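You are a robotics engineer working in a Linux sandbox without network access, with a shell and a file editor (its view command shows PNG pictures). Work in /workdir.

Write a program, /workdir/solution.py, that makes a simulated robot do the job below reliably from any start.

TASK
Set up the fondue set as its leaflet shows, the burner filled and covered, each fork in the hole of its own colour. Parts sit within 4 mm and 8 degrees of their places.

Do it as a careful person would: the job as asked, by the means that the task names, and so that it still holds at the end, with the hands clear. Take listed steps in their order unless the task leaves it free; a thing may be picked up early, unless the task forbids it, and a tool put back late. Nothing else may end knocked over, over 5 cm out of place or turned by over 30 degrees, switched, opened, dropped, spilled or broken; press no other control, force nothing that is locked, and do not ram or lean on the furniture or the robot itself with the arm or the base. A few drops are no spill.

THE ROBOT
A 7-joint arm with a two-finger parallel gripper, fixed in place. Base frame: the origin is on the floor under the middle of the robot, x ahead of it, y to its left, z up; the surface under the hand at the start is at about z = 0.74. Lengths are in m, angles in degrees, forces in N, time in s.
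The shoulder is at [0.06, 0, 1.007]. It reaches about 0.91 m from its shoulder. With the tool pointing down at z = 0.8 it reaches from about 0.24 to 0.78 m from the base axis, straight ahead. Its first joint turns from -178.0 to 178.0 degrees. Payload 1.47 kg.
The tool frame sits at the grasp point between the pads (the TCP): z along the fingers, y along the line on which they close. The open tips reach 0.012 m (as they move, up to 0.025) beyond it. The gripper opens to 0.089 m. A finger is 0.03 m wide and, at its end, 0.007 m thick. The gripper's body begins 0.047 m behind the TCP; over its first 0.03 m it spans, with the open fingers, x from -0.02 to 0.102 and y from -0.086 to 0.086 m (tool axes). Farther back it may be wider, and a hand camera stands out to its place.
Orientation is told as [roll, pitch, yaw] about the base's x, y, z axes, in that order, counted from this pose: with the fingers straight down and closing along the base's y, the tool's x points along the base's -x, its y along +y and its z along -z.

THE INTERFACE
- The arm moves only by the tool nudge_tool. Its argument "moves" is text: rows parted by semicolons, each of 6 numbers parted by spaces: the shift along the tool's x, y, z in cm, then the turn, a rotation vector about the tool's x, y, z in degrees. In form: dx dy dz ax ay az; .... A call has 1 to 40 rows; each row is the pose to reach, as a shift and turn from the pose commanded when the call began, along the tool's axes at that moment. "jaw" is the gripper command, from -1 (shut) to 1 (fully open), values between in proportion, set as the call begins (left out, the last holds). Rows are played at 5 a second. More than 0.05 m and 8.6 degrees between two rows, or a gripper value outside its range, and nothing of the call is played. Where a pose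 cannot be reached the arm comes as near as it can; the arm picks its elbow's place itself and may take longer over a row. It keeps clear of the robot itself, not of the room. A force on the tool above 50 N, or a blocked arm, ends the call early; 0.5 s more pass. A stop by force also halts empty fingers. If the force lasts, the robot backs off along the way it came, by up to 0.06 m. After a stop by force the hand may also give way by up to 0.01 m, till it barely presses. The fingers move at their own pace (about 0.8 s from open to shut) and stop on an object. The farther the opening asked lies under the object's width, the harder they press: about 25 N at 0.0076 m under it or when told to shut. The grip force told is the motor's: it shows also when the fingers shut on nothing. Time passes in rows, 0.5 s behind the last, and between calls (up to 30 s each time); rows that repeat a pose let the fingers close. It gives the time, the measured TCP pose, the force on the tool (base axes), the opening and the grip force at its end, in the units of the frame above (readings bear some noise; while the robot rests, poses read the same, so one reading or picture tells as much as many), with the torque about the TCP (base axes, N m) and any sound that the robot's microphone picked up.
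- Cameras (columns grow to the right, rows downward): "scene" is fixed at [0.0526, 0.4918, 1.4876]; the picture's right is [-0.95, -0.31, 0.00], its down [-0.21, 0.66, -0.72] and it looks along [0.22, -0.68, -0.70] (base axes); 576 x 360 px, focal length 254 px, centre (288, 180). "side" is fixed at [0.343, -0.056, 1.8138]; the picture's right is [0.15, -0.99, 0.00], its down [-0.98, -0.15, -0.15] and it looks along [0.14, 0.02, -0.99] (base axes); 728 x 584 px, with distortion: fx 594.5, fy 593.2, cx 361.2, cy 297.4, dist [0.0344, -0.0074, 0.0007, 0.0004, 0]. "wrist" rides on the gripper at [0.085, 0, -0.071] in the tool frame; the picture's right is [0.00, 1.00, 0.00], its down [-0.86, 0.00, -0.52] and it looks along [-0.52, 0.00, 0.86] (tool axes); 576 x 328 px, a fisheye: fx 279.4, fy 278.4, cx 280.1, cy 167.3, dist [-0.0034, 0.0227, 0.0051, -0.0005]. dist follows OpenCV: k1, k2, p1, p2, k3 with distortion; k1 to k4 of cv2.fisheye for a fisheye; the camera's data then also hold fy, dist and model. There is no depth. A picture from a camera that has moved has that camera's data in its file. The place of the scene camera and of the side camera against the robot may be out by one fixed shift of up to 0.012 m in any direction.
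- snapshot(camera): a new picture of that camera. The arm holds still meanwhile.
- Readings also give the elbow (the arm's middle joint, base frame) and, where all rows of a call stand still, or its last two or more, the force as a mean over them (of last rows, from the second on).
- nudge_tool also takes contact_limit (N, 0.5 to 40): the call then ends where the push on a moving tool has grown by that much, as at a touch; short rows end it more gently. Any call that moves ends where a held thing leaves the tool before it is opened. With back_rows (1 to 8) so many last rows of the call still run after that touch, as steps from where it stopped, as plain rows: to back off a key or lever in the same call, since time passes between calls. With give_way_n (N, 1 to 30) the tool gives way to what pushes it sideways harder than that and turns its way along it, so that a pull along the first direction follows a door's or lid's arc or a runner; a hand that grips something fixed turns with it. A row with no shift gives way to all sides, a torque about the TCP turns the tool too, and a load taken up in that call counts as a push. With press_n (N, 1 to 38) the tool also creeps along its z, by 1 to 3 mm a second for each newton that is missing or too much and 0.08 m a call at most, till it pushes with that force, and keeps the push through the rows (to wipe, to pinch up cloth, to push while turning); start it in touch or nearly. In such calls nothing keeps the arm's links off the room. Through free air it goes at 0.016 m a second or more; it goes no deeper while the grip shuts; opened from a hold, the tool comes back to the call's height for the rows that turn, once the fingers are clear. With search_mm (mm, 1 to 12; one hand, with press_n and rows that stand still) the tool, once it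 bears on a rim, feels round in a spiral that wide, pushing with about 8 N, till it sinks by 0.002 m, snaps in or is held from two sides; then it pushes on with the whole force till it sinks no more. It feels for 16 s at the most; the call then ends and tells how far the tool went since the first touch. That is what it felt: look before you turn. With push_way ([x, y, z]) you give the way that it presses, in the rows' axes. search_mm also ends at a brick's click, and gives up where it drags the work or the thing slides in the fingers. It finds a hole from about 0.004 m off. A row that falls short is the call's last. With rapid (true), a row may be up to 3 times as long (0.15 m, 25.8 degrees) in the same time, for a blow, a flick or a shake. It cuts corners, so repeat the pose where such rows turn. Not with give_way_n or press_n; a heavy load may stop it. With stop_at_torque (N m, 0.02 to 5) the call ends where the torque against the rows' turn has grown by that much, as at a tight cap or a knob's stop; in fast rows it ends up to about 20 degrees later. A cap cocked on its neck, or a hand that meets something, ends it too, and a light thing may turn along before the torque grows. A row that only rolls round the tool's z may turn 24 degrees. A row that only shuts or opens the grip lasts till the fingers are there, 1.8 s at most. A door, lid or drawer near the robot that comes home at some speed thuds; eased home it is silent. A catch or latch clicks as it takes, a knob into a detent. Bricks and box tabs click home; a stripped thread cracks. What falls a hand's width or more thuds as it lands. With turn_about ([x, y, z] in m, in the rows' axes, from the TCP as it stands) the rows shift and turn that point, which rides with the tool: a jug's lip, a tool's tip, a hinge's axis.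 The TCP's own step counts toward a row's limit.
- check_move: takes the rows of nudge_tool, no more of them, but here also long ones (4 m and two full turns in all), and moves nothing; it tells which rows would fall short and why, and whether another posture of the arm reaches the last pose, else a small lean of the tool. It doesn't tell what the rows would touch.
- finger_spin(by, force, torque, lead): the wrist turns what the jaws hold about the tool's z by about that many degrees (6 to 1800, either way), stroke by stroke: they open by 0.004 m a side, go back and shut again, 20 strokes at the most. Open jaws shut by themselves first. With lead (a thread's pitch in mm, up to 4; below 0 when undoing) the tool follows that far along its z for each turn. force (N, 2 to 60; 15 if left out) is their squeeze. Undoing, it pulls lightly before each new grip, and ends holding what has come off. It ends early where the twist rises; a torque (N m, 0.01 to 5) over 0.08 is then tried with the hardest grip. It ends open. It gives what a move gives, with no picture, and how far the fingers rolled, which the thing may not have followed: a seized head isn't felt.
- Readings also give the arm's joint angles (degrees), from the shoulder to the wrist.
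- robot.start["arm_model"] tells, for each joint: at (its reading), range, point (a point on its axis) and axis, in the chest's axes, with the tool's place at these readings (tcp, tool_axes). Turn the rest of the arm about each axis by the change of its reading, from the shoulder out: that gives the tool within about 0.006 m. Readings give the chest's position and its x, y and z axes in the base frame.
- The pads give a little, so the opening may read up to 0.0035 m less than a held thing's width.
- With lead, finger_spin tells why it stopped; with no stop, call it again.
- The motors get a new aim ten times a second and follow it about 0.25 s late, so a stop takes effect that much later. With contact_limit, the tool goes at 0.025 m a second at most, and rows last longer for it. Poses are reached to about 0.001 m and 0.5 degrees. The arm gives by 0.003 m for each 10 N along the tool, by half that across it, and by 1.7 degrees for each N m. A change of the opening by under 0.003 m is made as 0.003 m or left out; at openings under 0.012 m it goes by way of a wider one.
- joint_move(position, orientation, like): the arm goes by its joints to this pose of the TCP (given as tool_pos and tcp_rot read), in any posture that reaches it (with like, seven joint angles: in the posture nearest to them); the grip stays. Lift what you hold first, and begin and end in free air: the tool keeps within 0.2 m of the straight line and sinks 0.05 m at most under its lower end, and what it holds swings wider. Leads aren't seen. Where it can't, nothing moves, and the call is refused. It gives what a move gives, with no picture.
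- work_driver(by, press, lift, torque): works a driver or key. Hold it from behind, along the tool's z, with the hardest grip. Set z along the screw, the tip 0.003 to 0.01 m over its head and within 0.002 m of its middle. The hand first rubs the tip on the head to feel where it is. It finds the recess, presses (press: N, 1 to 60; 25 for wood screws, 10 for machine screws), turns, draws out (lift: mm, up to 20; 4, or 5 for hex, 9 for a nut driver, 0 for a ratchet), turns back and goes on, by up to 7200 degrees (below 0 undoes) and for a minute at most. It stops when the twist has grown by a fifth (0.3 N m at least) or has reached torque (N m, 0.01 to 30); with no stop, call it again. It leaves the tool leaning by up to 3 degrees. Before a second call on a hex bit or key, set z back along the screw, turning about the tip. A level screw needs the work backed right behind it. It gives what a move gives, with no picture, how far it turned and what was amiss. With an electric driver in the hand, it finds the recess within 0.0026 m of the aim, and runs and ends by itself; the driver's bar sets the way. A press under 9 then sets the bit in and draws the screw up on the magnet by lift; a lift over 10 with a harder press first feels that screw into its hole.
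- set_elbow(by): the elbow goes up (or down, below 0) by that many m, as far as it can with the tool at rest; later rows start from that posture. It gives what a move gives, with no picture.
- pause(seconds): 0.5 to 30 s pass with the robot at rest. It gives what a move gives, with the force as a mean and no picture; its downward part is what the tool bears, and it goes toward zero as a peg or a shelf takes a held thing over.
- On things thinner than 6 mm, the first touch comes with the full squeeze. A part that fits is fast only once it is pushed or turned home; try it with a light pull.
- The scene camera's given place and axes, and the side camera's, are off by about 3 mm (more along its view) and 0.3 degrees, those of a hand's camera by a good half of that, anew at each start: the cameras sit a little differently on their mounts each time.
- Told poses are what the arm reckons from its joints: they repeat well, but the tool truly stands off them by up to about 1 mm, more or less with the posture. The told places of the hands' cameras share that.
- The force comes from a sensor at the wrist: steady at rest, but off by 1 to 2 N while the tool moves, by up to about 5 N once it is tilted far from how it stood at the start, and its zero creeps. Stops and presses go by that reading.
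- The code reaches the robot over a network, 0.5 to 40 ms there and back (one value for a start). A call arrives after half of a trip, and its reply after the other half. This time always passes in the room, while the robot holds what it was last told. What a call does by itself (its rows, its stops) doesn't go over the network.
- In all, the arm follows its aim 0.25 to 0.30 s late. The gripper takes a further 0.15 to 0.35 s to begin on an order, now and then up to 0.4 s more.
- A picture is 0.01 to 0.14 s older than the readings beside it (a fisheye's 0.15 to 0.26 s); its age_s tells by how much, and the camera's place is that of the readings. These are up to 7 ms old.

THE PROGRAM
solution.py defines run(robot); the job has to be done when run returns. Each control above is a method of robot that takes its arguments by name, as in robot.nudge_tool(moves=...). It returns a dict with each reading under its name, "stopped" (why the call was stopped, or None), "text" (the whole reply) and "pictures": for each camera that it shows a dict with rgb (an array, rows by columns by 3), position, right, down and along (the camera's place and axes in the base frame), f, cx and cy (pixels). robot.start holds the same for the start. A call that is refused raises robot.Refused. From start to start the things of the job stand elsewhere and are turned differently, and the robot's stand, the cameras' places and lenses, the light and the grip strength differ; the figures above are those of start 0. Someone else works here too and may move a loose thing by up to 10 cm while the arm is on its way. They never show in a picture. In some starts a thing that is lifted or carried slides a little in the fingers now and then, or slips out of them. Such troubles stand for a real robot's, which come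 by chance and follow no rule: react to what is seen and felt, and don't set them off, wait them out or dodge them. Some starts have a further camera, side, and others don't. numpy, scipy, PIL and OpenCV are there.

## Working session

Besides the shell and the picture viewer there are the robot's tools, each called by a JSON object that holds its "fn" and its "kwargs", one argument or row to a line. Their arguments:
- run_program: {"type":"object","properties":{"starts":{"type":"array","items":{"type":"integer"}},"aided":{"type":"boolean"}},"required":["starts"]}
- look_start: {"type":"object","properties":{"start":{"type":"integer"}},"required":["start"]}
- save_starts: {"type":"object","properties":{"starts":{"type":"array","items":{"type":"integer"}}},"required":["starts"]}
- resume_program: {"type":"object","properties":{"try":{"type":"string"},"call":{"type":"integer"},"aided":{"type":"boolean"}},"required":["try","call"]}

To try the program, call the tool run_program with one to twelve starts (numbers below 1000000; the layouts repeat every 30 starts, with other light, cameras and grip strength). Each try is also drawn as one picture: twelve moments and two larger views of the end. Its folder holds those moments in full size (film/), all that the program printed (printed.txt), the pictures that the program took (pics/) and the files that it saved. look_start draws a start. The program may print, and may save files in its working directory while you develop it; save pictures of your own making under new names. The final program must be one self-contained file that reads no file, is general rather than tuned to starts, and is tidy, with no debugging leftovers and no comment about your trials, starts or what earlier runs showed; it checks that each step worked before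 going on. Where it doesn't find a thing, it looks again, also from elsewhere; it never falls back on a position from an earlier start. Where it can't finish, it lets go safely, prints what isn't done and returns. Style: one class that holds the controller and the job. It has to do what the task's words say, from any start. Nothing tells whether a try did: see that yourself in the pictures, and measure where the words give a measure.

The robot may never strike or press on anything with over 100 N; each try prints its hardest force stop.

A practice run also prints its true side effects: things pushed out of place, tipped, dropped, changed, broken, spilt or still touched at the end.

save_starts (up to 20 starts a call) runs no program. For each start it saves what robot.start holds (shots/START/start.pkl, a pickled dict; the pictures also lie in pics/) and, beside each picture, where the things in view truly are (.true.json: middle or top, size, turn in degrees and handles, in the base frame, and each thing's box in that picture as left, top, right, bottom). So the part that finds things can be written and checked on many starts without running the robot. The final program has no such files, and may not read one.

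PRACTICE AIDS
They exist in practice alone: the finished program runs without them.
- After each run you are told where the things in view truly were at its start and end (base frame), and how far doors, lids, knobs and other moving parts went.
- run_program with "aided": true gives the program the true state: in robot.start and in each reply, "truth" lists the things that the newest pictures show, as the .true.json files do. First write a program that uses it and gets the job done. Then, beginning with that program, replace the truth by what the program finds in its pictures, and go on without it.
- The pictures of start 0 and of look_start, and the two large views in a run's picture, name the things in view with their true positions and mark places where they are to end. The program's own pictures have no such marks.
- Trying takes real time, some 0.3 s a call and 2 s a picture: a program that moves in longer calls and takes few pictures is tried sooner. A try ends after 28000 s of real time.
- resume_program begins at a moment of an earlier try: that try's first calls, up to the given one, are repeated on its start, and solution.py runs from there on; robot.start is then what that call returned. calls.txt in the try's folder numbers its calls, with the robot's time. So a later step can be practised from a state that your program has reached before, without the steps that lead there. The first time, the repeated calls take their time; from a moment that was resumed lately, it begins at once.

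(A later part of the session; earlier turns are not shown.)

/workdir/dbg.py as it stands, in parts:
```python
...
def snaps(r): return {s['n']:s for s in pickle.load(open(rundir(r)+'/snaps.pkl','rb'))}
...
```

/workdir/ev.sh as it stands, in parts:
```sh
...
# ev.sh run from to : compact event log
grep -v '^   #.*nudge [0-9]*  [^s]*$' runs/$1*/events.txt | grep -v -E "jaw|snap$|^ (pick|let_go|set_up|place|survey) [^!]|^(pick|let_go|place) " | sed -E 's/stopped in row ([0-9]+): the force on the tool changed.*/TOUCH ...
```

```bash
cd /workdir; sed -n '/^set_up fork ring/,/^set_up blue/p' runs/022_start8/events.txt | sed -E 's/stopped in row ([0-9]+): the force on the tool changed.*/TOUCH \1/; s/ +/ /g' | cut -c1-200 | sed -n '121,$p' | grep -E "^ ?[a-z]|TOUCH|stopped" | head -50; grep -n -B8 -A5 -E "stopped.*(50 N|blocked|above)" runs/022_start8/events.txt | sed -E 's/ +/ /g' | cut -c1-260; python3 - <<'EOF'
from dbg import *
S=snaps('022_start8')
for n in (255,273,282,285,318):
    if n in S: print(n,[(t['name'],t['centre'],t['tilt']) for t in S[n]['truth'] if t['name'] in('fondue pot','fork ring','iron pot ring')], S[n]['parts']['pot'][0][:3,3])
EOF
```

```text
 #341 t568 nudge 21 {'contact_limit': 4} [552.2 107.7 960.6] [ -0.2 -0.3 119.7] w36.7 F [-0.1 0.5 0.2] J3 3 J7 72 TOUCH 11
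 feel left 14.2 0.0s
 #345 t576 nudge 21 {'contact_limit': 4} [548.5 111.5 959.1] [ 0.3 -0.4 119.9] w36.7 F [-2.2 2.4 4.7] J3 3 J7 73 stopped in row 17: the force on the tool passed its limit at 110 N (the readings are fr
 feel left 13.0 0.0s
 #349 t584 nudge 21 {'contact_limit': 4} [552.9 110.6 960.8] [ -0.2 -0.3 120.3] w36.7 F [0.5 0.6 0.7] J3 3 J7 72 TOUCH 11
 feel left 14.4 0.0s
 #353 t592 nudge 22 {'contact_limit': 4} [547.4 114.1 953.7] [ -0.3 -0.1 120.2] w36.7 F [0.5 0.3 0.6] J3 3 J7 73 TOUCH 18
 feel left 7.3 0.0s
 place fork ring [547.4 114.1 930.4] l0 h-0 ERR [ 68.4 -115.9 -38.6] tilt 0 yaw -90 1.4s
 centre fork ring [547.4 114.1 930.4] l0 h-0 ERR [ 68.4 -115.9 -38.6] tilt 0 yaw -90 0.0s
let_go ...
 let_go 0.0s
 check !! it does not sit in its place [0.75, 'e0.79', 0.75, 'e0.80']
recover fork ring ...
 recover fork ring [547.4 114.1 930.4] l0 h-0 ERR [-4.6 7.1 0.4] tilt 0 yaw -90 0.0s
pick fork ring ...
 find fork ring [551.7 106.5 928.8] l0 h-0 ERR [-0.3 -0.5 -1.2] tilt 0 yaw -90 True 0.68 0.68 0.69 0.68 1.7s
 choose_grip fork ring [551.7 106.5 928.8] l0 h-0 ERR [-0.3 -0.5 -1.2] tilt 0 yaw -90 pitch 0 open 44 0.3s
 look_around fork ring [551.6 106.4 928.8] l0 h-0 ERR [-0.4 -0.6 -1.2] tilt 0 yaw -90 e0.76 e0.78 0.73 0.3s
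 look_around fork ring [551.5 106.2 928.8] l0 h-0 ERR [-0.5 -0.8 -1.2] tilt 0 yaw -90 e0.71 e0.74 0.71 0.3s
 #375 t630 nudge 29 {'contact_limit': 4} [551.4 106.5 952.9] [ 0.1 0.2 179.7] w43.1 F [0.4 0.2 0.6] J3 4 J7 13 TOUCH 29
 feel left 2.3 0.0s
 pick fork ring [551.6 106.4 946.6] l0 h-0 ERR [-0.4 -0.6 16.6] tilt 0 yaw -90 2.8s
place fork ring ...
 gauge fork ring [437.8 198.8 966.2] l0 h0 ERR [-0.2 -0.2 0.2] tilt 0 yaw -90 in hand [-5.4 0.5 38.4] e0.28 [-5.3 0.5 3. ]0 q0.65 e0.29 [-5.4 0.5 3. ]0 q0.68 0.8s
 #391 t653 nudge 22 {'contact_limit': 4} [557.3 109.9 958.6] [ -1.2 0.9 179.6] w38.5 F [3.2 7. 5.2] J3 4 J7 12 TOUCH 19
 feel left 11.6 0.0s
 gauge fork ring [438.8 198.3 965.5] l2 h-0 ERR [-0.2 -0.7 0.5] tilt 2 yaw -90 in hand [-6.1 0.5 38.5] e0.66 [-0.6 0.1 0.1]0 q0.66 e0.68 [-0.7 0.1 0.1]0 q0.68 0.8s
 #403 t671 nudge 22 {'contact_limit': 4} [555.8 109.6 954.9] [ -0.3 0.2 180. ] w36.7 F [-0.4 0. 0.9] J3 4 J7 13 TOUCH 18
 feel left 7.5 0.0s
 place fork ring [549.8 109.4 929.6] l0 h0 ERR [110.8 -89.6 -35.4] tilt 2 yaw -90 1.7s
 centre fork ring [549.8 109.4 929.6] l0 h0 ERR [110.8 -89.6 -35.4] tilt 2 yaw -90 0.0s
let_go ...
 let_go 0.0s
 check fork ring [549. 109.4 929.4] l0 h-0 ERR [ 0. -0.6 -0.6] tilt 0 yaw -90 0.77 e0.81 0.2s
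 set_up fork ring [549. 109.4 929.4] l0 h-0 ERR [ 0. -0.6 -0.6] tilt 0 yaw -90 84.1s
set_up blue fork ...
273 [('iron pot ring', [0.56, 0.109, 0.857], 0), ('fondue pot', [0.55, 0.11, 0.889], 0), ('fork ring', [0.549, 0.11, 0.952], 0)] [0.5505 0.1097 0.8559]
282 [('iron pot ring', [0.559, 0.109, 0.857], 0), ('fondue pot', [0.547, 0.11, 0.89], 0), ('fork ring', [0.545, 0.11, 0.93], 0)] [0.5506 0.1095 0.8559]
285 [('iron pot ring', [0.559, 0.109, 0.857], 0), ('fondue pot', [0.547, 0.11, 0.89], 0), ('fork ring', [0.545, 0.11, 0.93], 0)] [0.5506 0.1095 0.8559]
318 [('iron pot ring', [0.559, 0.11, 0.857], 0), ('fondue pot', [0.547, 0.11, 0.89], 0), ('fork ring', [0.55, 0.109, 0.952], 1)] [0.5506 0.1095 0.8559]
```

```bash
cd /workdir; grep -E "^ +#(345|391|276) " runs/022_start8/events.txt | cut -c1-420; cat > solution.py <<'EOF'
import numpy as np
np.set_printoptions(precision=1,suppress=True,linewidth=200)
def run(robot):
    def show(o):
        t=robot.snapshot(camera='wrist')['truth']; t=t if isinstance(t,list) else t['things']
        print(round(o['t'],1),np.array(o['tool_pos'])*1000,np.array(o['ft_force']),round(o['width']*1000,1),[(np.array(x['centre'])*1000).tolist() for x in t if x['name'] in('fondue pot','fork ring')],(o['stopped'] or '')[:70])
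    show(robot.start)
    for i in range(9):
        o=robot.nudge_tool(moves="0 0 0.09 0 0 0; 0 0 0.18 0 0 0",contact_limit=4); show(o)
        if o['stopped']: break
EOF
```

```text
   #276 t468 nudge 21 {'contact_limit': 4} [551.3 109.6 953.9] [  0.    0.3 180. ] w36.7 F [ 2.3  1.2 -0.1] J3 6 J7 13 stopped in row 17: the force on the tool changed by as much as was asked; the commanded pose now lies on the row's line, as far along as the tool got
   #345 t576 nudge 21 {'contact_limit': 4} [548.5 111.5 959.1] [  0.3  -0.4 119.9] w36.7 F [-2.2  2.4  4.7] J3 3 J7 73 stopped in row 17: the force on the tool passed its limit at 110 N (the readings are from after the stop); the commanded pose is now the measured one
   #391 t653 nudge 22 {'contact_limit': 4} [557.3 109.9 958.6] [ -1.2   0.9 179.6] w38.5 F [3.2 7.  5.2] J3 4 J7 12 stopped in row 19: the force on the tool changed by as much as was asked; the commanded pose now lies on the row's line, as far along as the tool got
```

{"fn": "resume_program", "kwargs": {
  "try": "022_start8",
  "call": 275,
  "aided": true
}}

```text
start 8: the program ran to its end; ended at 473 s after 19 calls; force stops 1, the hardest at 50 N; side effects: fd lid is still touched; picture: runs/023_start8/film.png
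truly, at the start (base frame, m): burner cup middle [0.655, -0.204, 0.764], turned -38.0 degrees; fuel gel insert middle [0.462, -0.053, 0.767], turned -61.0 degrees; brass burner collar middle [0.58, -0.04, 0.764], turned -90.0 degrees; snuffer middle [0.763, -0.209, 0.764], turned -39.0 degrees; iron leg middle [0.48, 0.375, 0.805], turned -90.0 degrees; iron leg middle [0.48, 0.325, 0.805], turned -90.0 degrees; iron leg middle [0.48, 0.275, 0.805], turned -90.0 degrees; iron pot ring middle [0.59, 0.31, 0.758], turned -90.0 degrees; fondue pot middle [0.595, 0.486, 0.783], turned -179.0 degrees; fork ring middle [0.704, 0.22, 0.765], turned -90.0 degrees; red fondue fork middle [0.73, -0.07, 0.821], turned -90.0 degrees; yellow fondue fork middle [0.68, -0.115, 0.821], turned -90.0 degrees; green fondue fork middle [0.68, -0.025, 0.821], turned -90.0 degrees; blue fondue fork middle [0.73, -0.115, 0.821], turned -90.0 degrees; white fondue fork middle [0.68, -0.07, 0.821], turned -90.0 degrees; purple fondue fork middle [0.73, -0.025, 0.821], turned -90.0 degrees
truly, at the end (base frame, m): burner cup middle [0.55, 0.11, 0.773], turned -23.0 degrees; fuel gel insert middle [0.549, 0.11, 0.78], turned -53.0 degrees; brass burner collar middle [0.549, 0.11, 0.79], turned -120.0 degrees; snuffer middle [0.549, 0.11, 0.809], turned -15.0 degrees; iron leg middle [0.515, 0.171, 0.812], turned -121.0 degrees; iron leg middle [0.515, 0.049, 0.812], turned -137.0 degrees; iron leg middle [0.62, 0.11, 0.812], turned -121.0 degrees; iron pot ring middle [0.56, 0.11, 0.857], turned -90.0 degrees; fondue pot middle [0.551, 0.109, 0.89], turned 91.0 degrees; fork ring middle [0.55, 0.111, 0.93], turned -90.0 degrees; red fondue fork middle [0.73, -0.07, 0.821], turned -90.0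 degrees; yellow fondue fork middle [0.68, -0.115, 0.821], turned -90.0 degrees; green fondue fork middle [0.68, -0.025, 0.821], turned -90.0 degrees; blue fondue fork middle [0.73, -0.115, 0.821], turned -90.0 degrees; white fondue fork middle [0.68, -0.07, 0.821], turned -90.0 degrees; purple fondue fork middle [0.73, -0.025, 0.821], turned -90.0 degrees
463.5 [550.5 109.7 966.7] [-0.1  0.6 -1.1] 36.7 [[550.0, 110.0, 889.0], [550.0, 110.0, 943.0]] 
464.6 [550.4 109.6 965.5] [ 0.2  0.4 -1.1] 36.7 [[550.0, 110.0, 889.0], [549.0, 110.0, 941.0]] 
465.6 [550.6 109.7 963.7] [ 0.2  0.2 -1.1] 36.7 [[550.0, 110.0, 889.0], [550.0, 110.0, 939.0]] 
466.6 [550.7 109.7 961.8] [-0.2  0.7 -1. ] 36.7 [[550.0, 110.0, 889.0], [550.0, 110.0, 937.0]] 
467.7 [550.8 109.8 959.9] [ 0.1  0.5 -1.2] 36.7 [[550.0, 110.0, 889.0], [550.0, 110.0, 936.0]] 
468.7 [550.9 109.8 958.4] [ 0.   0.8 -1.2] 36.7 [[550.0, 110.0, 889.0], [550.0, 110.0, 934.0]] 
469.8 [550.6 110.  956.2] [ 0.4  0.5 -1.1] 36.7 [[550.0, 110.0, 889.0], [550.0, 110.0, 932.0]] 
470.8 [550.8 109.9 954.5] [ 0.   0.5 -1. ] 36.7 [[550.0, 110.0, 889.0], [550.0, 110.0, 930.0]] 
471.9 [550.8 109.8 953.7] [0.1 0.6 0. ] 36.7 [[550.0, 110.0, 889.0], [550.0, 110.0, 929.0]] 
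473.1 [551.8 110.5 955.6] [0.3 1.2 3.8] 36.7 [[551.0, 109.0, 890.0], [550.0, 111.0, 930.0]] stopped in row 2: the force on the tool passed its limit at 50 N (the
```

```bash
cd /workdir && wc -l src/* && cat src/0_head.py src/a_geom.py src/b_shapes.py
```

```text
    7 src/0_head.py
   76 src/a_geom.py
  208 src/b_shapes.py
  340 src/c_vision.py
  181 src/d_plan.py
  505 src/e_job.py
 1317 total
"""Sets up the fondue set as its leaflet shows, by sight with the wrist camera."""
from types import SimpleNamespace as Record

import cv2
import numpy as np
from scipy.ndimage import minimum_filter1d
from scipy.spatial.transform import Rotation

# ---------------------------------------------------------------- geometry

UP = np.array([0.0, 0.0, 1.0])
DOWN = np.diag([-1.0, 1.0, -1.0])


def turn(vector):
    """Rotation matrix of a rotation vector in radians, or of a stack of them."""
    return Rotation.from_rotvec(vector).as_matrix()


def turn_vector(rotation):
    return Rotation.from_matrix(rotation).as_rotvec()


def spin(degrees, axis=UP):
    return turn(np.radians(degrees)[..., None] * np.array(axis))


def frame(position=(0, 0, 0), rotation=np.eye(3)):
    """A 4 x 4 pose, or a stack of them."""
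    pose = np.zeros(np.broadcast_shapes(np.shape(position)[:-1], np.shape(rotation)[:-2]) + (4, 4))
    pose[..., :3, :3], pose[..., :3, 3], pose[..., 3, 3] = rotation, position, 1
    return pose


def raised(pose, height):
    return frame(np.multiply.outer(height, UP)) @ pose


def stepped(pose, step, pivot):
    """A pose shifted by step[:3] and turned by step[3:] about a pivot, all in its parent frame."""
    return frame(pivot + step[..., :3], turn(step[..., 3:])) @ frame(-pivot) @ pose


def carry(pose, points):
    """Points of a pose's frame, told in its parent frame."""
    return points @ np.swapaxes(pose[..., :3, :3], -1, -2) + pose[..., None, :3, 3]


def middle(shape, pose, scale=1.0):
    """Where a thing's middle is; with another scale, a point lower or higher on its axis."""
    return pose[..., :3, 3] + pose[..., :3, 2] * float(scale * shape.height / 2)


def inside(pose, points):
    """Points of the parent frame, told in the pose's frame."""
    return (points - pose[:3, 3]) @ pose[:3, :3]


def heading(pose):
    """The turn of a pose about the vertical, in degrees, apart from its lean."""
    return np.degrees(np.arctan2(pose[..., 1, 0] - pose[..., 0, 1], pose[..., 0, 0] + pose[..., 1, 1]))


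def lean(pose):
    """Angle in degrees between a pose's z axis and the vertical."""
    return np.degrees(np.arccos(np.clip(pose[..., 2, 2], -1, 1)))


def wrap(degrees, period=360):
    return (degrees + period / 2) % period - period / 2


def polar(radius, degrees, z=0.0):
    a = np.radians(degrees)
    return np.stack(np.broadcast_arrays(radius * np.cos(a), radius * np.sin(a), z), -1)


def grid(*axes):
    return np.stack(np.meshgrid(*axes, indexing="ij"), -1).reshape(-1, len(axes))


def length(vectors):
    return np.sqrt((vectors * vectors).sum(-1))


# ---------------------------------------------------------------- the things

# Ranges of log(red / green), log(blue / green) and log(brightness against the board's wood).
TINTS = {
    "iron": ((0.03, 0.22), (-0.28, -0.02), (-3.0, -0.55)),
    "black": ((-0.04, 0.14), (-0.15, 0.04), (-3.0, -0.8)),
    "steel": ((-0.05, 0.08), (-0.10, 0.05), (-0.9, 1.0)),
    "white": ((-0.03, 0.09), (-0.14, 0.01), (-0.45, 1.0)),
    "cream": ((0.03, 0.11), (-0.25, -0.11), (-0.8, 0.6)),
    "brass": ((0.05, 0.40), (-1.50, -0.62), (-1.2, 1.0)),
    "brown": ((0.33, 0.68), (-0.70, -0.15), (-1.6, -0.28)),
    "gel": ((-0.90, -0.20), (0.15, 0.50), (-1.6, 0.7)),
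    "red": ((0.60, 2.00), (-0.60, 0.05), (-1.6, 0.7)),
    "yellow": ((0.05, 0.32), (-2.20, -0.70), (-1.0, 0.7)),
    "green": ((-1.50, -0.30), (-1.10, -0.25), (-1.6, 0.7)),
    "blue": ((-0.70, -0.08), (0.28, 1.00), (-1.6, 0.7)),
    "purple": ((0.18, 0.90), (0.28, 1.10), (-1.6, 0.7)),
}
SHINY = ("steel", "brass", "white")
CELL = 0.002
COLOURS = ["red", "yellow", "green", "blue", "white", "purple"]

# Sizes of the things are in mm, from the middle of a thing's foot.
AXIS = np.zeros((1, 3))
SOCKETS = polar(70.1, np.arange(3) * 120)
HOLES = polar(39.2, np.arange(6) * 60 - 90)


def at(centres, *rows):
    return [(x, y, *row) for x, y, _ in centres for row in rows]


def hoop(radius, z, count=12):
    return polar(radius, (np.arange(count) + 0.5) * 360 / count, z)


def rod(low, high, count=4):
    return np.outer(np.linspace(low, high, count), UP)


def circles(centres, *rows):
    """Edge points and their directions, for rows of (radius, z)."""
    edges = []
    for x, y, radius, z in at(centres, *rows):
        angles = np.linspace(0, 360, int(np.clip(3 * radius, 20, 100)), endpoint=False)
        edges += list(np.hstack([polar(radius, angles, z) + [x, y, 0], polar(1, angles + 90)]))
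    return edges


def lines(*corners, count=10):
    """Edge points and their directions along a chain of corners."""
    corners = np.array(corners, float)
    return [np.r_[a + t * (b - a), (b - a) / length(b - a)]
            for a, b in zip(corners, corners[1:]) for t in np.linspace(0.12, 0.88, count)]


def make_shape(tubes=(), boxes=(), rims=(), edges=(), walls=(), paint=(), period=0, holed=False):
    """The model of a thing, in m.

    Its solid is made of tubes (x, y, inner, outer, low, high) and boxes (two corners). Its outline is
    made of rims (edges seen from anywhere above), further edges and round walls (x, y, radius, low,
    high). Paint lists (tint, points that show it, points beside the thing that don't). Period is the
    turn after which it looks the same, 0 for a round thing. Slender things may stand in a holed one.
    """
    units = [1000, 1000, 1000, 1, 1, 1]
    outline = np.reshape([*rims, *edges], (-1, 6)) / units
    spots = [(point, tint, own) for tint, *sets in paint
             for points, own in zip(sets, (1, 0)) for point in points]
    shape = Record(tubes=np.reshape(tubes, (-1, 6)) / 1000, boxes=np.reshape(boxes, (-1, 2, 3)) / 1000,
                   walls=np.reshape(walls, (-1, 5)) / 1000, edges=outline, period=period, holed=holed,
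                   rims=outline[:len(rims):len(rims) // 30 + 1],
                   spots=np.reshape([s[0] for s in spots], (-1, 3)) / 1000,
                   tints=np.float32([TINTS[s[1]] for s in spots]), own=np.float32([s[2] for s in spots]),
                   shiny=np.float32([s[1] in SHINY for s in spots]))
    flanks = [edge for x, y, radius, low, high in walls[:1] for side in (-1, 1)
              for edge in lines((x, y + side * radius, low), (x, y + side * radius, high))]
    shape.flanks = np.vstack([shape.rims[::4], np.reshape(flanks, (-1, 6)) / units])
    shape.skin = skin(shape)
    shape.height = shape.skin[:, 2].max()
    shape.slender = bool(shape.height > 8 * length(shape.skin[:, :2]).max())
    shape.balance = UP * np.average(shape.skin[:, 2], weights=length(shape.skin[:, :2]) ** 2)
    shape.radius = length(shape.skin - UP * shape.height / 2).max()
    return shape


def skin(shape):
    """Points spread over a shape's outer faces."""
    points = [grid(*box.T) for box in shape.boxes]
    for x, y, _, outer, low, high in shape.tubes:
        count = int(np.clip(outer * 700, 8, 36))
        points += [hoop(outer, z, count) + [x, y, 0] for z in np.linspace(low, high, int((high - low) / 0.014) + 2)]
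    return np.vstack(points)


def distance(thing, points, filled=False):
    """How far points lie outside a thing's solid; filled counts its hollows as solid."""
    local = inside(thing.pose.astype(points.dtype), points)
    nearest = np.full(points.shape[:-1], np.inf, points.dtype)
    for x, y, inner, outer, low, high in thing.shape.tubes.tolist():
        r, z = np.sqrt((local[..., 0] - x) ** 2 + (local[..., 1] - y) ** 2), local[..., 2]
        across = np.maximum(r - outer, inner - r) if inner and not filled else r - outer
        along = np.maximum(z - high, low - z)
        nearest = np.minimum(nearest, np.where((across > 0) & (along > 0), np.sqrt(across ** 2 + along ** 2),
                                               np.maximum(across, along)))
    for low, high in thing.shape.boxes.astype(points.dtype):
        out = np.maximum(low - local, local - high)
        nearest = np.minimum(nearest, length(np.maximum(out, 0)) + np.minimum(out.max(-1), 0))
    return nearest


def relief(things, low, high):
    """The highest solid point of these things within a box, for each cell of its floor."""
    heights = np.full(np.int32((high - low)[:2] / CELL) + 1, low[2], np.float32)
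    for thing in things:
        corners = carry(thing.pose, thing.shape.skin)
        first, last = np.maximum(corners.min(0), low), np.minimum(corners.max(0), high)
        points = np.float32(grid(*(np.arange(b, a, -0.002) for a, b in zip(first, last))))
        points = points[distance(thing, points) < 0.0005]
        np.maximum.at(heights, tuple(np.int32((points - low)[:, :2] / CELL - 1e-3).T), points[:, 2])
    return heights


def resting(shape, families, things, low, high, stride):
    """Poses of a thing at rest on others within a box: at every stride-th cell, the lowest of each family of rotations."""
    border = int(length(shape.skin - shape.balance).max() / CELL) + 2
    heights = relief(things, low - [border * CELL, border * CELL, 0], high + [border * CELL, border * CELL, 0])
    rows, columns = (np.arange(border, size - border, stride) for size in heights.shape)
    spots, poses = low[:2] + (grid(rows, columns) - border + 0.5) * CELL, []
    for family in families:
        levels, floors = [], []
        for points in (shape.skin - shape.balance) @ family.transpose(0, 2, 1):
            under = np.array([heights[border + i::stride, border + j::stride][:len(rows), :len(columns)]
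                              for i, j in np.int32(np.round(points[:, :2] / CELL))]).reshape(len(points), -1)
            levels.append((under - np.float32(points[:, 2:])).max(0))
            floors.append(under.max(0))
        best = np.argmin(levels, 0), np.arange(len(spots))
        lying = frame(np.c_[spots, np.array(levels)[best]], family[best[0]]) @ frame(-shape.balance)
        poses.append(np.float32(lying[np.array(floors)[best] < high[2] - 1e-4]))
    return np.concatenate(poses)


def fork_shape(colour):
    return make_shape(
        tubes=at(AXIS, (0, 1.5, 0, 56), (0, 4.3, 56, 68.3), (0, 7, 68.3, 128.5), (0, 5.3, 128.5, 130.8)),
        rims=circles(AXIS, (5.3, 130.8)), edges=circles(AXIS, (7, 107.5), (7, 68.3)),
        walls=at(AXIS, (7, 69, 128), (1.5, 24, 52)),
        paint=[(colour, np.vstack([rod(112, 128), hoop(3.5, 129, 4)]), hoop(15, 126, 4)), ("brown", rod(71, 92))])


PLATE = make_shape(
    tubes=at(AXIS, (0, 91, 0, 9.3), (26.2, 29.5, 9.3, 13.5)) + at(SOCKETS, (5.5, 11, 9.3, 21)),
    rims=circles(AXIS, (91, 9.3)) + circles(SOCKETS, (5.5, 21), (11, 21)),
    edges=circles(AXIS, (91, 0)) + circles(SOCKETS, (11, 9.3)),
    paint=[("iron", np.vstack([hoop(45, 9, 6), hoop(83, 9)]), hoop(100, 0))], period=120)
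CUP = make_shape(
    tubes=at(AXIS, (22.5, 25, 0, 24.4), (0, 23, 0, 3.7)),
    rims=circles(AXIS, (24.4, 24.4), (22.5, 24.4)), edges=circles(AXIS, (22.5, 3.7), (25, 0)),
    walls=at(AXIS, (25, 1, 23.5)),
    paint=[("steel", np.vstack([hoop(9, 12, 6), hoop(17, 15, 6)]), hoop(36, 12, 6))])
GEL = make_shape(
    tubes=at(AXIS, (0, 20.5, 0, 30.3)),
    rims=circles(AXIS, (19.3, 30.5)), edges=circles(AXIS, (20.5, 25), (20.5, 4.9)), walls=at(AXIS, (20.5, 2, 29)),
    paint=[("gel", np.vstack([hoop(7, 30, 4), hoop(15, 30, 8)]), hoop(28, 30, 6))])
COLLAR = make_shape(
    tubes=at(AXIS, (26, 28.5, 0, 25.3), (16.4, 28.5, 21, 25.3)),
    rims=circles(AXIS, (27.3, 25.5), (16.9, 25.5)), edges=circles(AXIS, (28.5, 0), (16.2, 22)),
    walls=at(AXIS, (28.5, 1, 24)),
    paint=[("brass", np.vstack([hoop(20, 24, 8), hoop(25, 22, 8)]), hoop(40, 12, 6))])
SNUFFER = make_shape(
    tubes=at(AXIS, (0, 15, 0, 4), (0, 22.1, 4, 7.5), (0, 7.6, 7.5, 24)),
    rims=circles(AXIS, (22.1, 7.5), (6.6, 24)), edges=circles(AXIS, (7.4, 8)), walls=at(AXIS, (7.6, 9, 22)),
    paint=[("black", np.vstack([rod(12, 22), hoop(4, 18, 4)])), ("steel", hoop(17.5, 7.5, 10))])
LEG = make_shape(
    tubes=at(AXIS, (0, 2.8, 0, 100.4), (0, 4.7, 2.8, 97.6), (0, 8.35, 10.3, 90.1)),
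    rims=circles(AXIS, (8.35, 90.1), (2.8, 100.4)), edges=circles(AXIS, (8.35, 10.3), (2.8, 0)),
    walls=at(AXIS, (8.35, 10.3, 90.1), (4.7, 91, 97.6), (4.7, 2.8, 9.4)),
    paint=[("iron", np.vstack([rod(20, 96, 8), hoop(5, 84, 4)]), hoop(18, 88, 4))])
RING = make_shape(
    tubes=at(AXIS, (46.2, 61.5, 0, 11.6)) + at(SOCKETS, (6.7, 11.25, 0, 11.9)),
    rims=circles(AXIS, (47, 11.6), (61.3, 11.6)) + circles(SOCKETS, (6.7, 11.9), (11.25, 11.9)),
    edges=circles(AXIS, (47, 0), (61.3, 0)) + circles(SOCKETS, (11.25, 0)),
    paint=[("iron", np.vstack([hoop(54, 8), *(hoop(9, 9, 3) + socket for socket in SOCKETS)]),
            np.vstack([hoop(34, 6, 6), hoop(74, 6, 6)]))], period=120)
POT = make_shape(
    tubes=at(AXIS, (0, 45, 0, 7.5), (0, 57, 7.5, 10.5), (53.3, 57.5, 7.5, 67.5)),
    boxes=[((-15, 56, 50), (15, 75, 55)), ((-15, -75, 50), (15, -56, 55))],
    rims=circles(AXIS, (56.3, 67.5)) + [edge for s in (1, -1) for edge in lines(
        (-14.8, 58 * s, 55), (-14.8, 75 * s, 55), (14.8, 75 * s, 55), (14.8, 58 * s, 55))],
    edges=circles(AXIS, (56.6, 7.9), (53.5, 10.3)), walls=at(AXIS, (57.5, 10, 64)),
    paint=[("cream", np.vstack([hoop(25, 66, 4), hoop(48, 66)]), hoop(66, 66, 6)),
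           ("red", grid([-11, 11], [-70, -64, 64, 70], [54]), grid([-20, 20], [-69, 69], [54]))], period=180)
FORK_RING = make_shape(
    tubes=at(AXIS, (48, 52, 0, 7), (15.8, 60, 7, 9.3), (15.8, 18.8, 9.3, 27)) + at(HOLES, (5.2, 8.8, 9.3, 20.6)),
    rims=circles(AXIS, (60.1, 9.3), (15.8, 27), (19.2, 27)) + circles(HOLES, (8.8, 20.6)),
    edges=circles(AXIS, (15.8, 7.4)) + circles(HOLES, (5.2, 20.6)),
    paint=[(colour, hoop(7, 19.5, 3) + hole) for colour, hole in zip(COLOURS, HOLES)] + [("steel", hoop(54, 9, 6))],
    period=360)
LEAFLET = make_shape(
    boxes=[((0, -210, 0), (40, 210, 300))],
    rims=lines((0, 210, 200), (0, 210, 0), (0, -210, 0), (0, -210, 200), count=20),
    paint=[("white", grid([0], np.linspace(-203, 203, 8), [7]), grid([0], np.linspace(-150, 150, 4), [-14])),
           ("white", grid([0], [-203, 203], [50, 100, 150]), grid([0], [-222, 222], [30, 80]))], period=360)
BOARD = make_shape(boxes=[((-105, -360, -12), (215, 360, 0))])
RACK = make_shape(boxes=[((-45, -70, -4), (45, 70, 64))], holed=True)
HOLDER = make_shape(boxes=[((-17, -72, -3), (17, 72, 12))], holed=True)
TABLE = make_shape(boxes=[((-2000, -2000, -300), (2000, 2000, 0))])
```

```bash
cd /workdir && cat src/c_vision.py
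```

```text
# ---------------------------------------------------------------- the hand

def finger_tip(width):
    """How far the finger tips stand beyond the TCP: the fingers swing on parallel links."""
    return np.sqrt(0.055 ** 2 - (width / 2 - 0.009) ** 2) - 0.0303


def finger_boxes(width):
    """Fingers and knuckles as boxes (low corner, high corner) in the tool frame."""
    side = np.array([[(-15, 0, -38), (15, 7, 0)], [(-9, 0, -38), (9, 14, -21)],
                     [(-16, 3, -69), (16, 21, -38)], [(-11, 3, -85), (11, 36, -50)]]) / 1000
    side = side + [0, width / 2, finger_tip(width)]
    return np.sort(np.vstack([side, side * [1, -1, 1]]), axis=1)


# ---------------------------------------------------------------- pictures

# How far a thing may be from where it is thought to be: shifts in m, then turns in radians.
LEVEL = (0.004, 0.004, 0, 0, 0, 0.1)
FREE = (0.004, 0.004, 0.004, 0.2, 0.2, 0.1)
STEADY = (0.0006, 0.0006, 0, 0, 0, 0.006)
GRIPPED = (0.0012, 0.0005, 0.001, 0.005, 0.01, 0.01)
SLID = (0.004, 0.0005, 0.004, 0.005, 0.04, 0.006)


def camera_axes(picture):
    return turn(turn_vector(np.transpose([picture[key] for key in ("right", "down", "along")])))


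def make_view(picture, tool, width, mount):
    """A wrist picture, made ready for fitting. Mount is the camera's pose from the TCP, along its told axes."""
    told = frame(tool[:3, 3], camera_axes(picture))
    view = Record(told=told, camera=told @ mount, tool=tool, width=width, dist=[float(k) for k in picture["dist"]],
                  focal=np.float32([picture["f"], picture["fy"]]), centre=np.float32([picture["cx"], picture["cy"]]))
    smooth = cv2.GaussianBlur(np.float32(picture["rgb"]), (0, 0), 0.6)
    view.gx, view.gy = (cv2.Sobel(smooth, cv2.CV_32F, dx, 1 - dx) / 8 for dx in (1, 0))
    xx, yy, xy = ((a * b).sum(-1) for a, b in ((view.gx, view.gx), (view.gy, view.gy), (view.gx, view.gy)))
    faint = 2 * np.percentile(xx + yy, 40) + (0.3 + 0.02 * cv2.GaussianBlur(smooth.mean(-1), (0, 0), 2)) ** 2
    view.edges = np.float32(np.dstack([xx - yy, 2 * xy]) / (xx + yy + faint)[..., None])
    view.frame = np.pad(np.ones(np.subtract(xx.shape, 6), np.float32), 3)
    free = view.frame.copy()
    for box in finger_boxes(width) + [[-0.001], [0.001]]:
        pixels = project(view, carry(tool, grid(*np.linspace(*box, 4).T)))
        cv2.fillConvexPoly(free, cv2.convexHull(np.int32(pixels)), 0)
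    view.soft_edges = np.dstack([cv2.GaussianBlur(view.edges, (0, 0), 1.2), free])
    view.tints = np.dstack([tint_map(smooth), free + free * np.clip((np.median(smooth, -1) - 235) / 15, 0, 1)])
    return view


def riding(view):
    """A view told in the tool's frame, for a thing that the tool holds."""
    return Record(**{**vars(view), "camera": np.linalg.inv(view.tool) @ view.camera, "tool": np.eye(4)})


def tint_map(rgb):
    """Each pixel's tint (see TINTS), balanced on the wood of the board."""
    log = np.log(rgb + 6)
    tints = np.dstack([log[..., 0] - log[..., 1], log[..., 2] - log[..., 1], log.max(-1)])
    wood = (abs(tints[..., 0] - 0.27) < 0.16) & (abs(tints[..., 1] + 0.45) < 0.2) & (tints[..., 2] > 4.5)
    level = np.median(tints[wood], 0) if wood.mean() > 0.03 else [0.24, -0.38, 5.15]
    return np.float32(tints - level + [0.21, -0.34, 0])


def project(view, points):
    """Fisheye pixels of base-frame points."""
    q = inside(view.camera.astype(points.dtype), points)
    r = np.sqrt(q[..., 0] ** 2 + q[..., 1] ** 2) + 1e-9
    a = np.minimum(np.arctan2(r, q[..., 2]), 1.6)
    s, (k1, k2, k3, k4) = a * a, view.dist
    scale = a * (1 + s * (k1 + s * (k2 + s * (k3 + s * k4)))) / r
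    return q[..., :2] * scale[..., None] * view.focal + view.centre


def sample(image, pixels, method=cv2.INTER_LINEAR):
    """Values of an image at any array of pixels; zero outside it."""
    flat = pixels.reshape(-1, 2).astype(np.float32)
    padded = np.pad(flat, ((0, 512 - len(flat) % 512), (0, 0))).reshape(-1, 512, 2)
    values = cv2.remap(image, padded, None, method)
    return values.reshape(-1, *image.shape[2:])[:len(flat)].reshape(pixels.shape[:-1] + image.shape[2:])


def behind_boxes(boxes, points, eye):
    """Which points are hidden from the eye by one of these boxes."""
    way = (eye - points + 1e-9)[:, None]
    a, b = (boxes[:, 0] - points[:, None]) / way, (boxes[:, 1] - points[:, None]) / way
    return (np.maximum(np.minimum(a, b).max(-1), 0) < np.minimum(np.maximum(a, b).min(-1), 1)).any(1)


def behind_shape(shape, pose, points, eye):
    """Which points are hidden from the eye by a thing."""
    points, eye = inside(pose, points), inside(pose, eye)
    x, y, inner, outer, low, high = (shape.tubes + [0, 0, 2e-4, -2e-4, 2e-4, -2e-4]).T
    way = eye - points + 1e-9
    a, b = (low - points[:, 2:]) / way[:, 2:], (high - points[:, 2:]) / way[:, 2:]
    first, last = np.maximum(np.minimum(a, b), 0), np.minimum(np.maximum(a, b), 1)
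    px, py, wx, wy = points[:, :1] - x, points[:, 1:2] - y, way[:, :1], way[:, 1:2]
    nearest = np.minimum(np.maximum(-(px * wx + py * wy) / (wx * wx + wy * wy), first), last)
    r0, r1, least = (np.hypot(px + t * wx, py + t * wy) for t in (first, last, nearest))
    hidden = (first < last) & (least < outer) & (np.maximum(r0, r1) > inner)
    return hidden.any(1) | behind_boxes(shape.boxes + [[3e-4], [-3e-4]], points, eye)


def in_sight(view, points, others):
    """Which points lie in the picture, hidden by neither the fingers nor other things."""
    eye = view.camera[:3, 3]
    seen = sample(view.frame, project(view, points)) > 0.99
    fingers = finger_boxes(view.width) + [[-0.0008], [0.0008]]
    seen &= ~behind_boxes(fingers, inside(view.tool, points), inside(view.tool, eye))
    for other in others:
        if other.shape.height > 0:
            seen &= ~behind_shape(other.shape, other.pose, points, eye)
    return seen


def outline(view, shape, pose, others):
    """A thing's visible edge points (place and direction, in its own frame), and their share of its outline."""
    eye = inside(pose, view.camera[:3, 3])
    edges = [shape.edges]
    for x, y, radius, low, high in shape.walls:
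        far, z = np.hypot(eye[0] - x, eye[1] - y), np.arange(low + 0.001, high - 0.0005, 0.002)
        if far > 0.15 * abs(eye[2] - high) + radius:
            for side in (-1, 1):
                angle = np.degrees(np.arctan2(eye[1] - y, eye[0] - x) + side * np.arccos(radius / far))
                edges.append(np.hstack([polar(radius, angle, z) + [x, y, 0], np.tile(UP, (len(z), 1))]))
    edges = np.vstack(edges)
    edges = edges[~behind_shape(shape, np.eye(4), edges[:, :3], eye)]
    seen = in_sight(view, carry(pose, edges[:, :3]), others)
    return edges[seen], seen.sum() / max(len(seen), 1)


def edge_pixels(view, poses, edges):
    """Pixels of edge points and the edges' unit normals in the picture."""
    pixels = project(view, carry(poses, edges[:, :3]))
    along = project(view, carry(poses, edges[:, :3] + edges[:, 3:] * 1e-4)) - pixels
    return pixels, along[..., ::-1] * np.float32([1, -1]) / (length(along)[..., None] + 1e-9)


def edge_support(values, normals):
    """Up to 1 where the picture has an edge that runs as predicted, down to -1 where one crosses."""
    x, y = normals[..., 0], normals[..., 1]
    return values[..., 0] * (x * x - y * y) + 2 * values[..., 1] * x * y


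def edge_offsets(view, pixels, normals, reach):
    """How far along each normal the nearest clear edge lies (pixels), and how clear it is."""
    steps = np.arange(-reach, reach + 0.1, 0.5)
    spots = pixels[:, None] + normals[:, None] * steps[:, None]
    slope = length(sample(view.gx, spots, cv2.INTER_CUBIC) * normals[:, None, :1]
                   + sample(view.gy, spots, cv2.INTER_CUBIC) * normals[:, None, 1:])
    before, middle, after = slope[:, :-2], slope[:, 1:-1], slope[:, 2:]
    peaks = np.sqrt(middle) * ((middle >= before) & (middle > after)) * np.exp(-(steps[1:-1] / reach) ** 2)
    best = np.arange(len(pixels)), peaks.argmax(1)
    bend = np.minimum(before[best] - 2 * middle[best] + after[best], -1e-6)
    offsets = steps[1:-1][best[1]] + 0.25 * np.clip((before[best] - after[best]) / bend, -1, 1)
    clear = edge_support(sample(view.edges, pixels + normals * offsets[:, None]), normals)
    return offsets, np.clip(clear, 0, 1) * (peaks[best] > 0)


def edge_match(view, poses, edges):
    """How well the picture's edges agree (up to 1) with an outline at each of many poses."""
    pixels, normals = edge_pixels(view, np.float32(poses), np.float32(edges))
    values = sample(view.soft_edges, pixels)
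    return (edge_support(values, normals) * values[..., 2]).sum(1) / (values[..., 2].sum(1) + 3)


def paint_match(view, shape, poses, seen=None):
    """How well the colours agree (0 to 1) on and beside a thing, and the share of its spots in sight."""
    values = sample(view.tints, project(view, carry(poses, shape.spots.astype(poses.dtype))))
    excess = np.maximum(shape.tints[..., 0] - values[..., :3], values[..., :3] - shape.tints[..., 1])
    match = np.exp(-np.maximum(excess, 0) ** 2 @ np.float32([0.05, 0.06, 0.2]) ** -2)
    match = np.maximum(match, (values[..., 3] - 1) * shape.shiny)
    seen = np.minimum(values[..., 3], 1) if seen is None else seen
    on, beside = ((((match * seen) @ spots) + 0.25) / (seen @ spots + 0.5) for spots in (shape.own, 1 - shape.own))
    return on, 1 - 0.3 * beside, seen @ shape.own / shape.own.sum()


def nearness(view, points):
    """How much a view counts for things at these places."""
    return np.minimum(0.3 / length(points - view.camera[:3, 3]), 1.5) ** 3


def rate(shape, poses, views, others, outlines=None):
    """A quick score for each of many poses: from the paint alone, or also from each view's outline."""
    poses = np.float32(poses)
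    tops, total, weight = middle(shape, poses, 1.7), np.zeros(len(poses)), np.zeros(len(poses))
    for i, view in enumerate(views):
        live = np.flatnonzero((weight < 1) | (total > (0.08 if outlines else 0.2) * weight))
        if shape.radius < 0.1 and len(poses) > 2000:
            live = live[sample(view.frame, project(view, tops[live])) > 0.5]
            for rack in (other for other in others if other.shape is RACK):
                live = live[~behind_shape(RACK, rack.pose, tops[live], view.camera[:3, 3])]
        for some in np.array_split(live, len(live) // 4000 + 1):
            score, contrast, share = paint_match(view, shape, poses[some])
            if outlines:
                score = score * contrast * (0.15 + edge_match(view, poses[some], outlines[i]))
            share = share ** 2 * nearness(view, tops[some])
            total[some] += score * share
            weight[some] += share
    return total / (weight + 0.15)


def quality(shape, pose, views, others, tinted=True):
    """How well the views' edges, and colours if tinted, bear out a pose (0 to 1); and how many good views there are."""
    total = weight = 0
    for view in views:
        edges, share = outline(view, shape, pose, others)
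        if share > 0.15:
            offsets, clear = edge_offsets(view, *edge_pixels(view, pose, edges), 2.5)
            paint = paint_match(view, shape, pose, in_sight(view, carry(pose, shape.spots), others))[0] if tinted else 1
            share *= nearness(view, middle(shape, pose))
            total += share * paint * np.mean(clear * np.exp(-(offsets / 1.5) ** 2))
            weight += share
    return total / (weight + 0.1), weight


def gaps_to(others, shape, pose):
    """How far each point of a thing's skin is from the others."""
    points = carry(pose, shape.skin)
    gaps = [np.maximum(distance(other, points), 0 if shape.slender and other.shape.holed else -1) for other in others]
    return np.min(gaps or [np.zeros(len(points))], 0)


def footing(shape, pose, others):
    """How believably a thing rests on the others (0 to 1): it doesn't sink into them, float or topple."""
    gaps = gaps_to(others, shape, pose)
    props = (shape.skin[gaps < gaps.min() + 0.004] - shape.balance) @ pose[:2, :3].T
    steady = (props @ polar(1, np.arange(0, 360, 30))[:, :2].T).max(0).min() > -0.004
    return np.exp(-(max(gaps.min() - 0.005, -0.002 - gaps.min(), 0) / 0.004) ** 2) * (1 if steady else 0.8)


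def adjust(shape, views, others, model, spread, reaches=(5, 4, 3, 2.5, 2, 2)):
    """The values, expected within their spread, for which model(values, view) puts a thing's outline on the edges."""
    x = np.zeros(len(spread))
    probes = np.vstack([x, 1e-3 * np.eye(len(x))])
    for reach in reaches:
        stiffness, pull = np.eye(len(x)), -x
        for view in views:
            poses = model((x + probes) * spread, view)
            edges, share = outline(view, shape, poses[0], others)
            if share > 0.1:
                pixels, normals = edge_pixels(view, poses[0], edges)
                offsets, clear = edge_offsets(view, pixels, normals, reach)
                slopes = ((project(view, carry(poses[1:], edges[:, :3])) - pixels) * normals).sum(-1) * 1e3
                weighted = slopes * clear ** 2 / (1 + (offsets / (0.3 * reach)) ** 2) * 100 / (len(edges) + 100)
                stiffness, pull = stiffness + weighted @ slopes.T, pull + weighted @ offsets
        x = x + np.linalg.solve(stiffness, pull)
    return x * spread


def moved(shape, pose, steps):
    """A thing's pose after steps (shift, turn about its middle); round things keep their spin."""
    swing, axis = steps[..., 3:], pose[..., :3, 2]
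    if not shape.period:
        swing = swing - axis * (swing * axis).sum(-1, keepdims=True)
    return stepped(pose, np.concatenate([steps[..., :3], swing], -1), middle(shape, pose))


def fit(shape, pose, views, others, spread):
    """A thing's pose refined on the views' edges, free to step by about the spread."""
    return moved(shape, pose, adjust(shape, views, others, lambda steps, _: moved(shape, pose, steps), np.array(spread)))


def freedom(pose):
    """The spread for a thing at rest: one that stands or lies level will not lean."""
    return LEVEL if abs(wrap(lean(pose), 90)) < 2 else FREE


def sparse_outlines(shape, pose, views, others):
    return [edges[::len(edges) // 60 + 1] for edges in (outline(view, shape, pose, others)[0] for view in views)]


def best_step(score, spread, stride, seed=0):
    """The best scoring step within three times the spread, by a narrowing random search."""
    random, steps, bounds = np.random.default_rng(seed), np.zeros((1, 6)), 3 * np.array(spread)
    for size in (1.5, 1.1, 0.8, 0.55, 0.35, 0.2):
        tries = steps[np.arange(1000) % len(steps)] + random.normal(size=(1000, 6)) * size * stride
        steps = np.vstack([steps, np.clip(tries, -bounds, bounds)])
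        steps = steps[np.argsort(-score(steps))[:25]]
    return steps[0]


def wander(shape, pose, views, others, spread):
    """The best rated pose around a first guess."""
    outlines = sparse_outlines(shape, pose, views, others)
    step = best_step(lambda steps: rate(shape, moved(shape, pose, steps), views, others, outlines),
                     spread, np.minimum(spread, np.repeat([1, 0.007 / shape.radius], 3)))
    return moved(shape, pose, step)


def fit_at_rest(shape, pose, views, others, spread):
    """A fit that doesn't float: the thing is let down along the line of sight until it touches the others."""
    pose = fit(shape, pose, views, others, spread)
    gap, sight = gaps_to(others, shape, pose).min(), middle(shape, pose) - views[0].camera[:3, 3]
    if spread[2] and 0.001 < gap < 0.015:
        pose = fit(shape, frame(sight * gap / abs(sight[2])) @ pose, views, others, LEVEL)
    return pose


def settle(shape, pose, views, others, likely, possible):
    """The best fit near a guess, and its quality: within the likely spread, unless the wider one fits clearly better."""
    near = fit_at_rest(shape, pose, views, others, likely)
    far = fit_at_rest(shape, wander(shape, pose, views, others, possible), views, others, possible)
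    near_mark, far_mark = (quality(shape, p, views, others)[0] * footing(shape, p, others) for p in (near, far))
    apart = length(carry(near, shape.skin) - carry(far, shape.skin)).max()
    return (far, far_mark) if far_mark > near_mark * (1.08 if apart > 0.002 else 1.3) else (near, near_mark)


def in_grip(shape, pose, views):
    """A held thing's pose in the tool's frame, from the pose it had: it may have slid between the pads or drooped."""
    pads, droop = np.array([0, 0, 0.01]), np.array([0, 0, 0, 0.5 * abs(middle(shape, pose)[1]), 0, 0])
    outlines, spread = sparse_outlines(shape, pose, views, []), SLID + droop

    def chance(steps):
        return 1 - 0.006 * length(steps / spread) ** 2

    def score(steps):
        return chance(steps) * sum(edge_match(v, stepped(pose, steps, pads), edges) for v, edges in zip(views, outlines))

    steps = np.array([np.zeros(6)] + [best_step(score, spread, 0.8 * spread, seed) for seed in range(4)])
    fits = [fit(shape, start, views, [], GRIPPED + droop) for start in stepped(pose, steps, pads)]
    marks = chance(steps) * [quality(shape, found, views, [], tinted=False)[0] for found in fits]
    marks[0] *= 1.06
    return fits[marks.argmax()]


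def search(shape, poses, views, others, count):
    """The likeliest places of a thing among many guesses, as (pose, quality), best first."""
    scores = rate(shape, poses, views, others)
    poses = poses[scores >= 0.6 * scores.max(initial=0)]
    scores, found, fallen = np.zeros(len(poses)), [], lean(poses) > 45
    for some, edges in ((~fallen, shape.rims), (fallen, shape.flanks)):
        scores[some] = rate(shape, poses[some], views, others, [edges] * len(views))
    while len(found) < count and scores.max(initial=0) > 0.08:
        guess = frame(poses[scores.argmax(), :3, 3], turn(turn_vector(poses[scores.argmax(), :3, :3])))
        scores[length(middle(shape, poses) - middle(shape, guess)) < min(shape.radius, 0.025)] = 0
        best = sorted(views, key=lambda v: -outline(v, shape, guess, others)[1] * nearness(v, guess[:3, 3]))[:5]
        found.append(settle(shape, wander(shape, guess, best, others, LEVEL), best, others, freedom(guess), FREE))
    return sorted(found, key=lambda item: -item[1])
```

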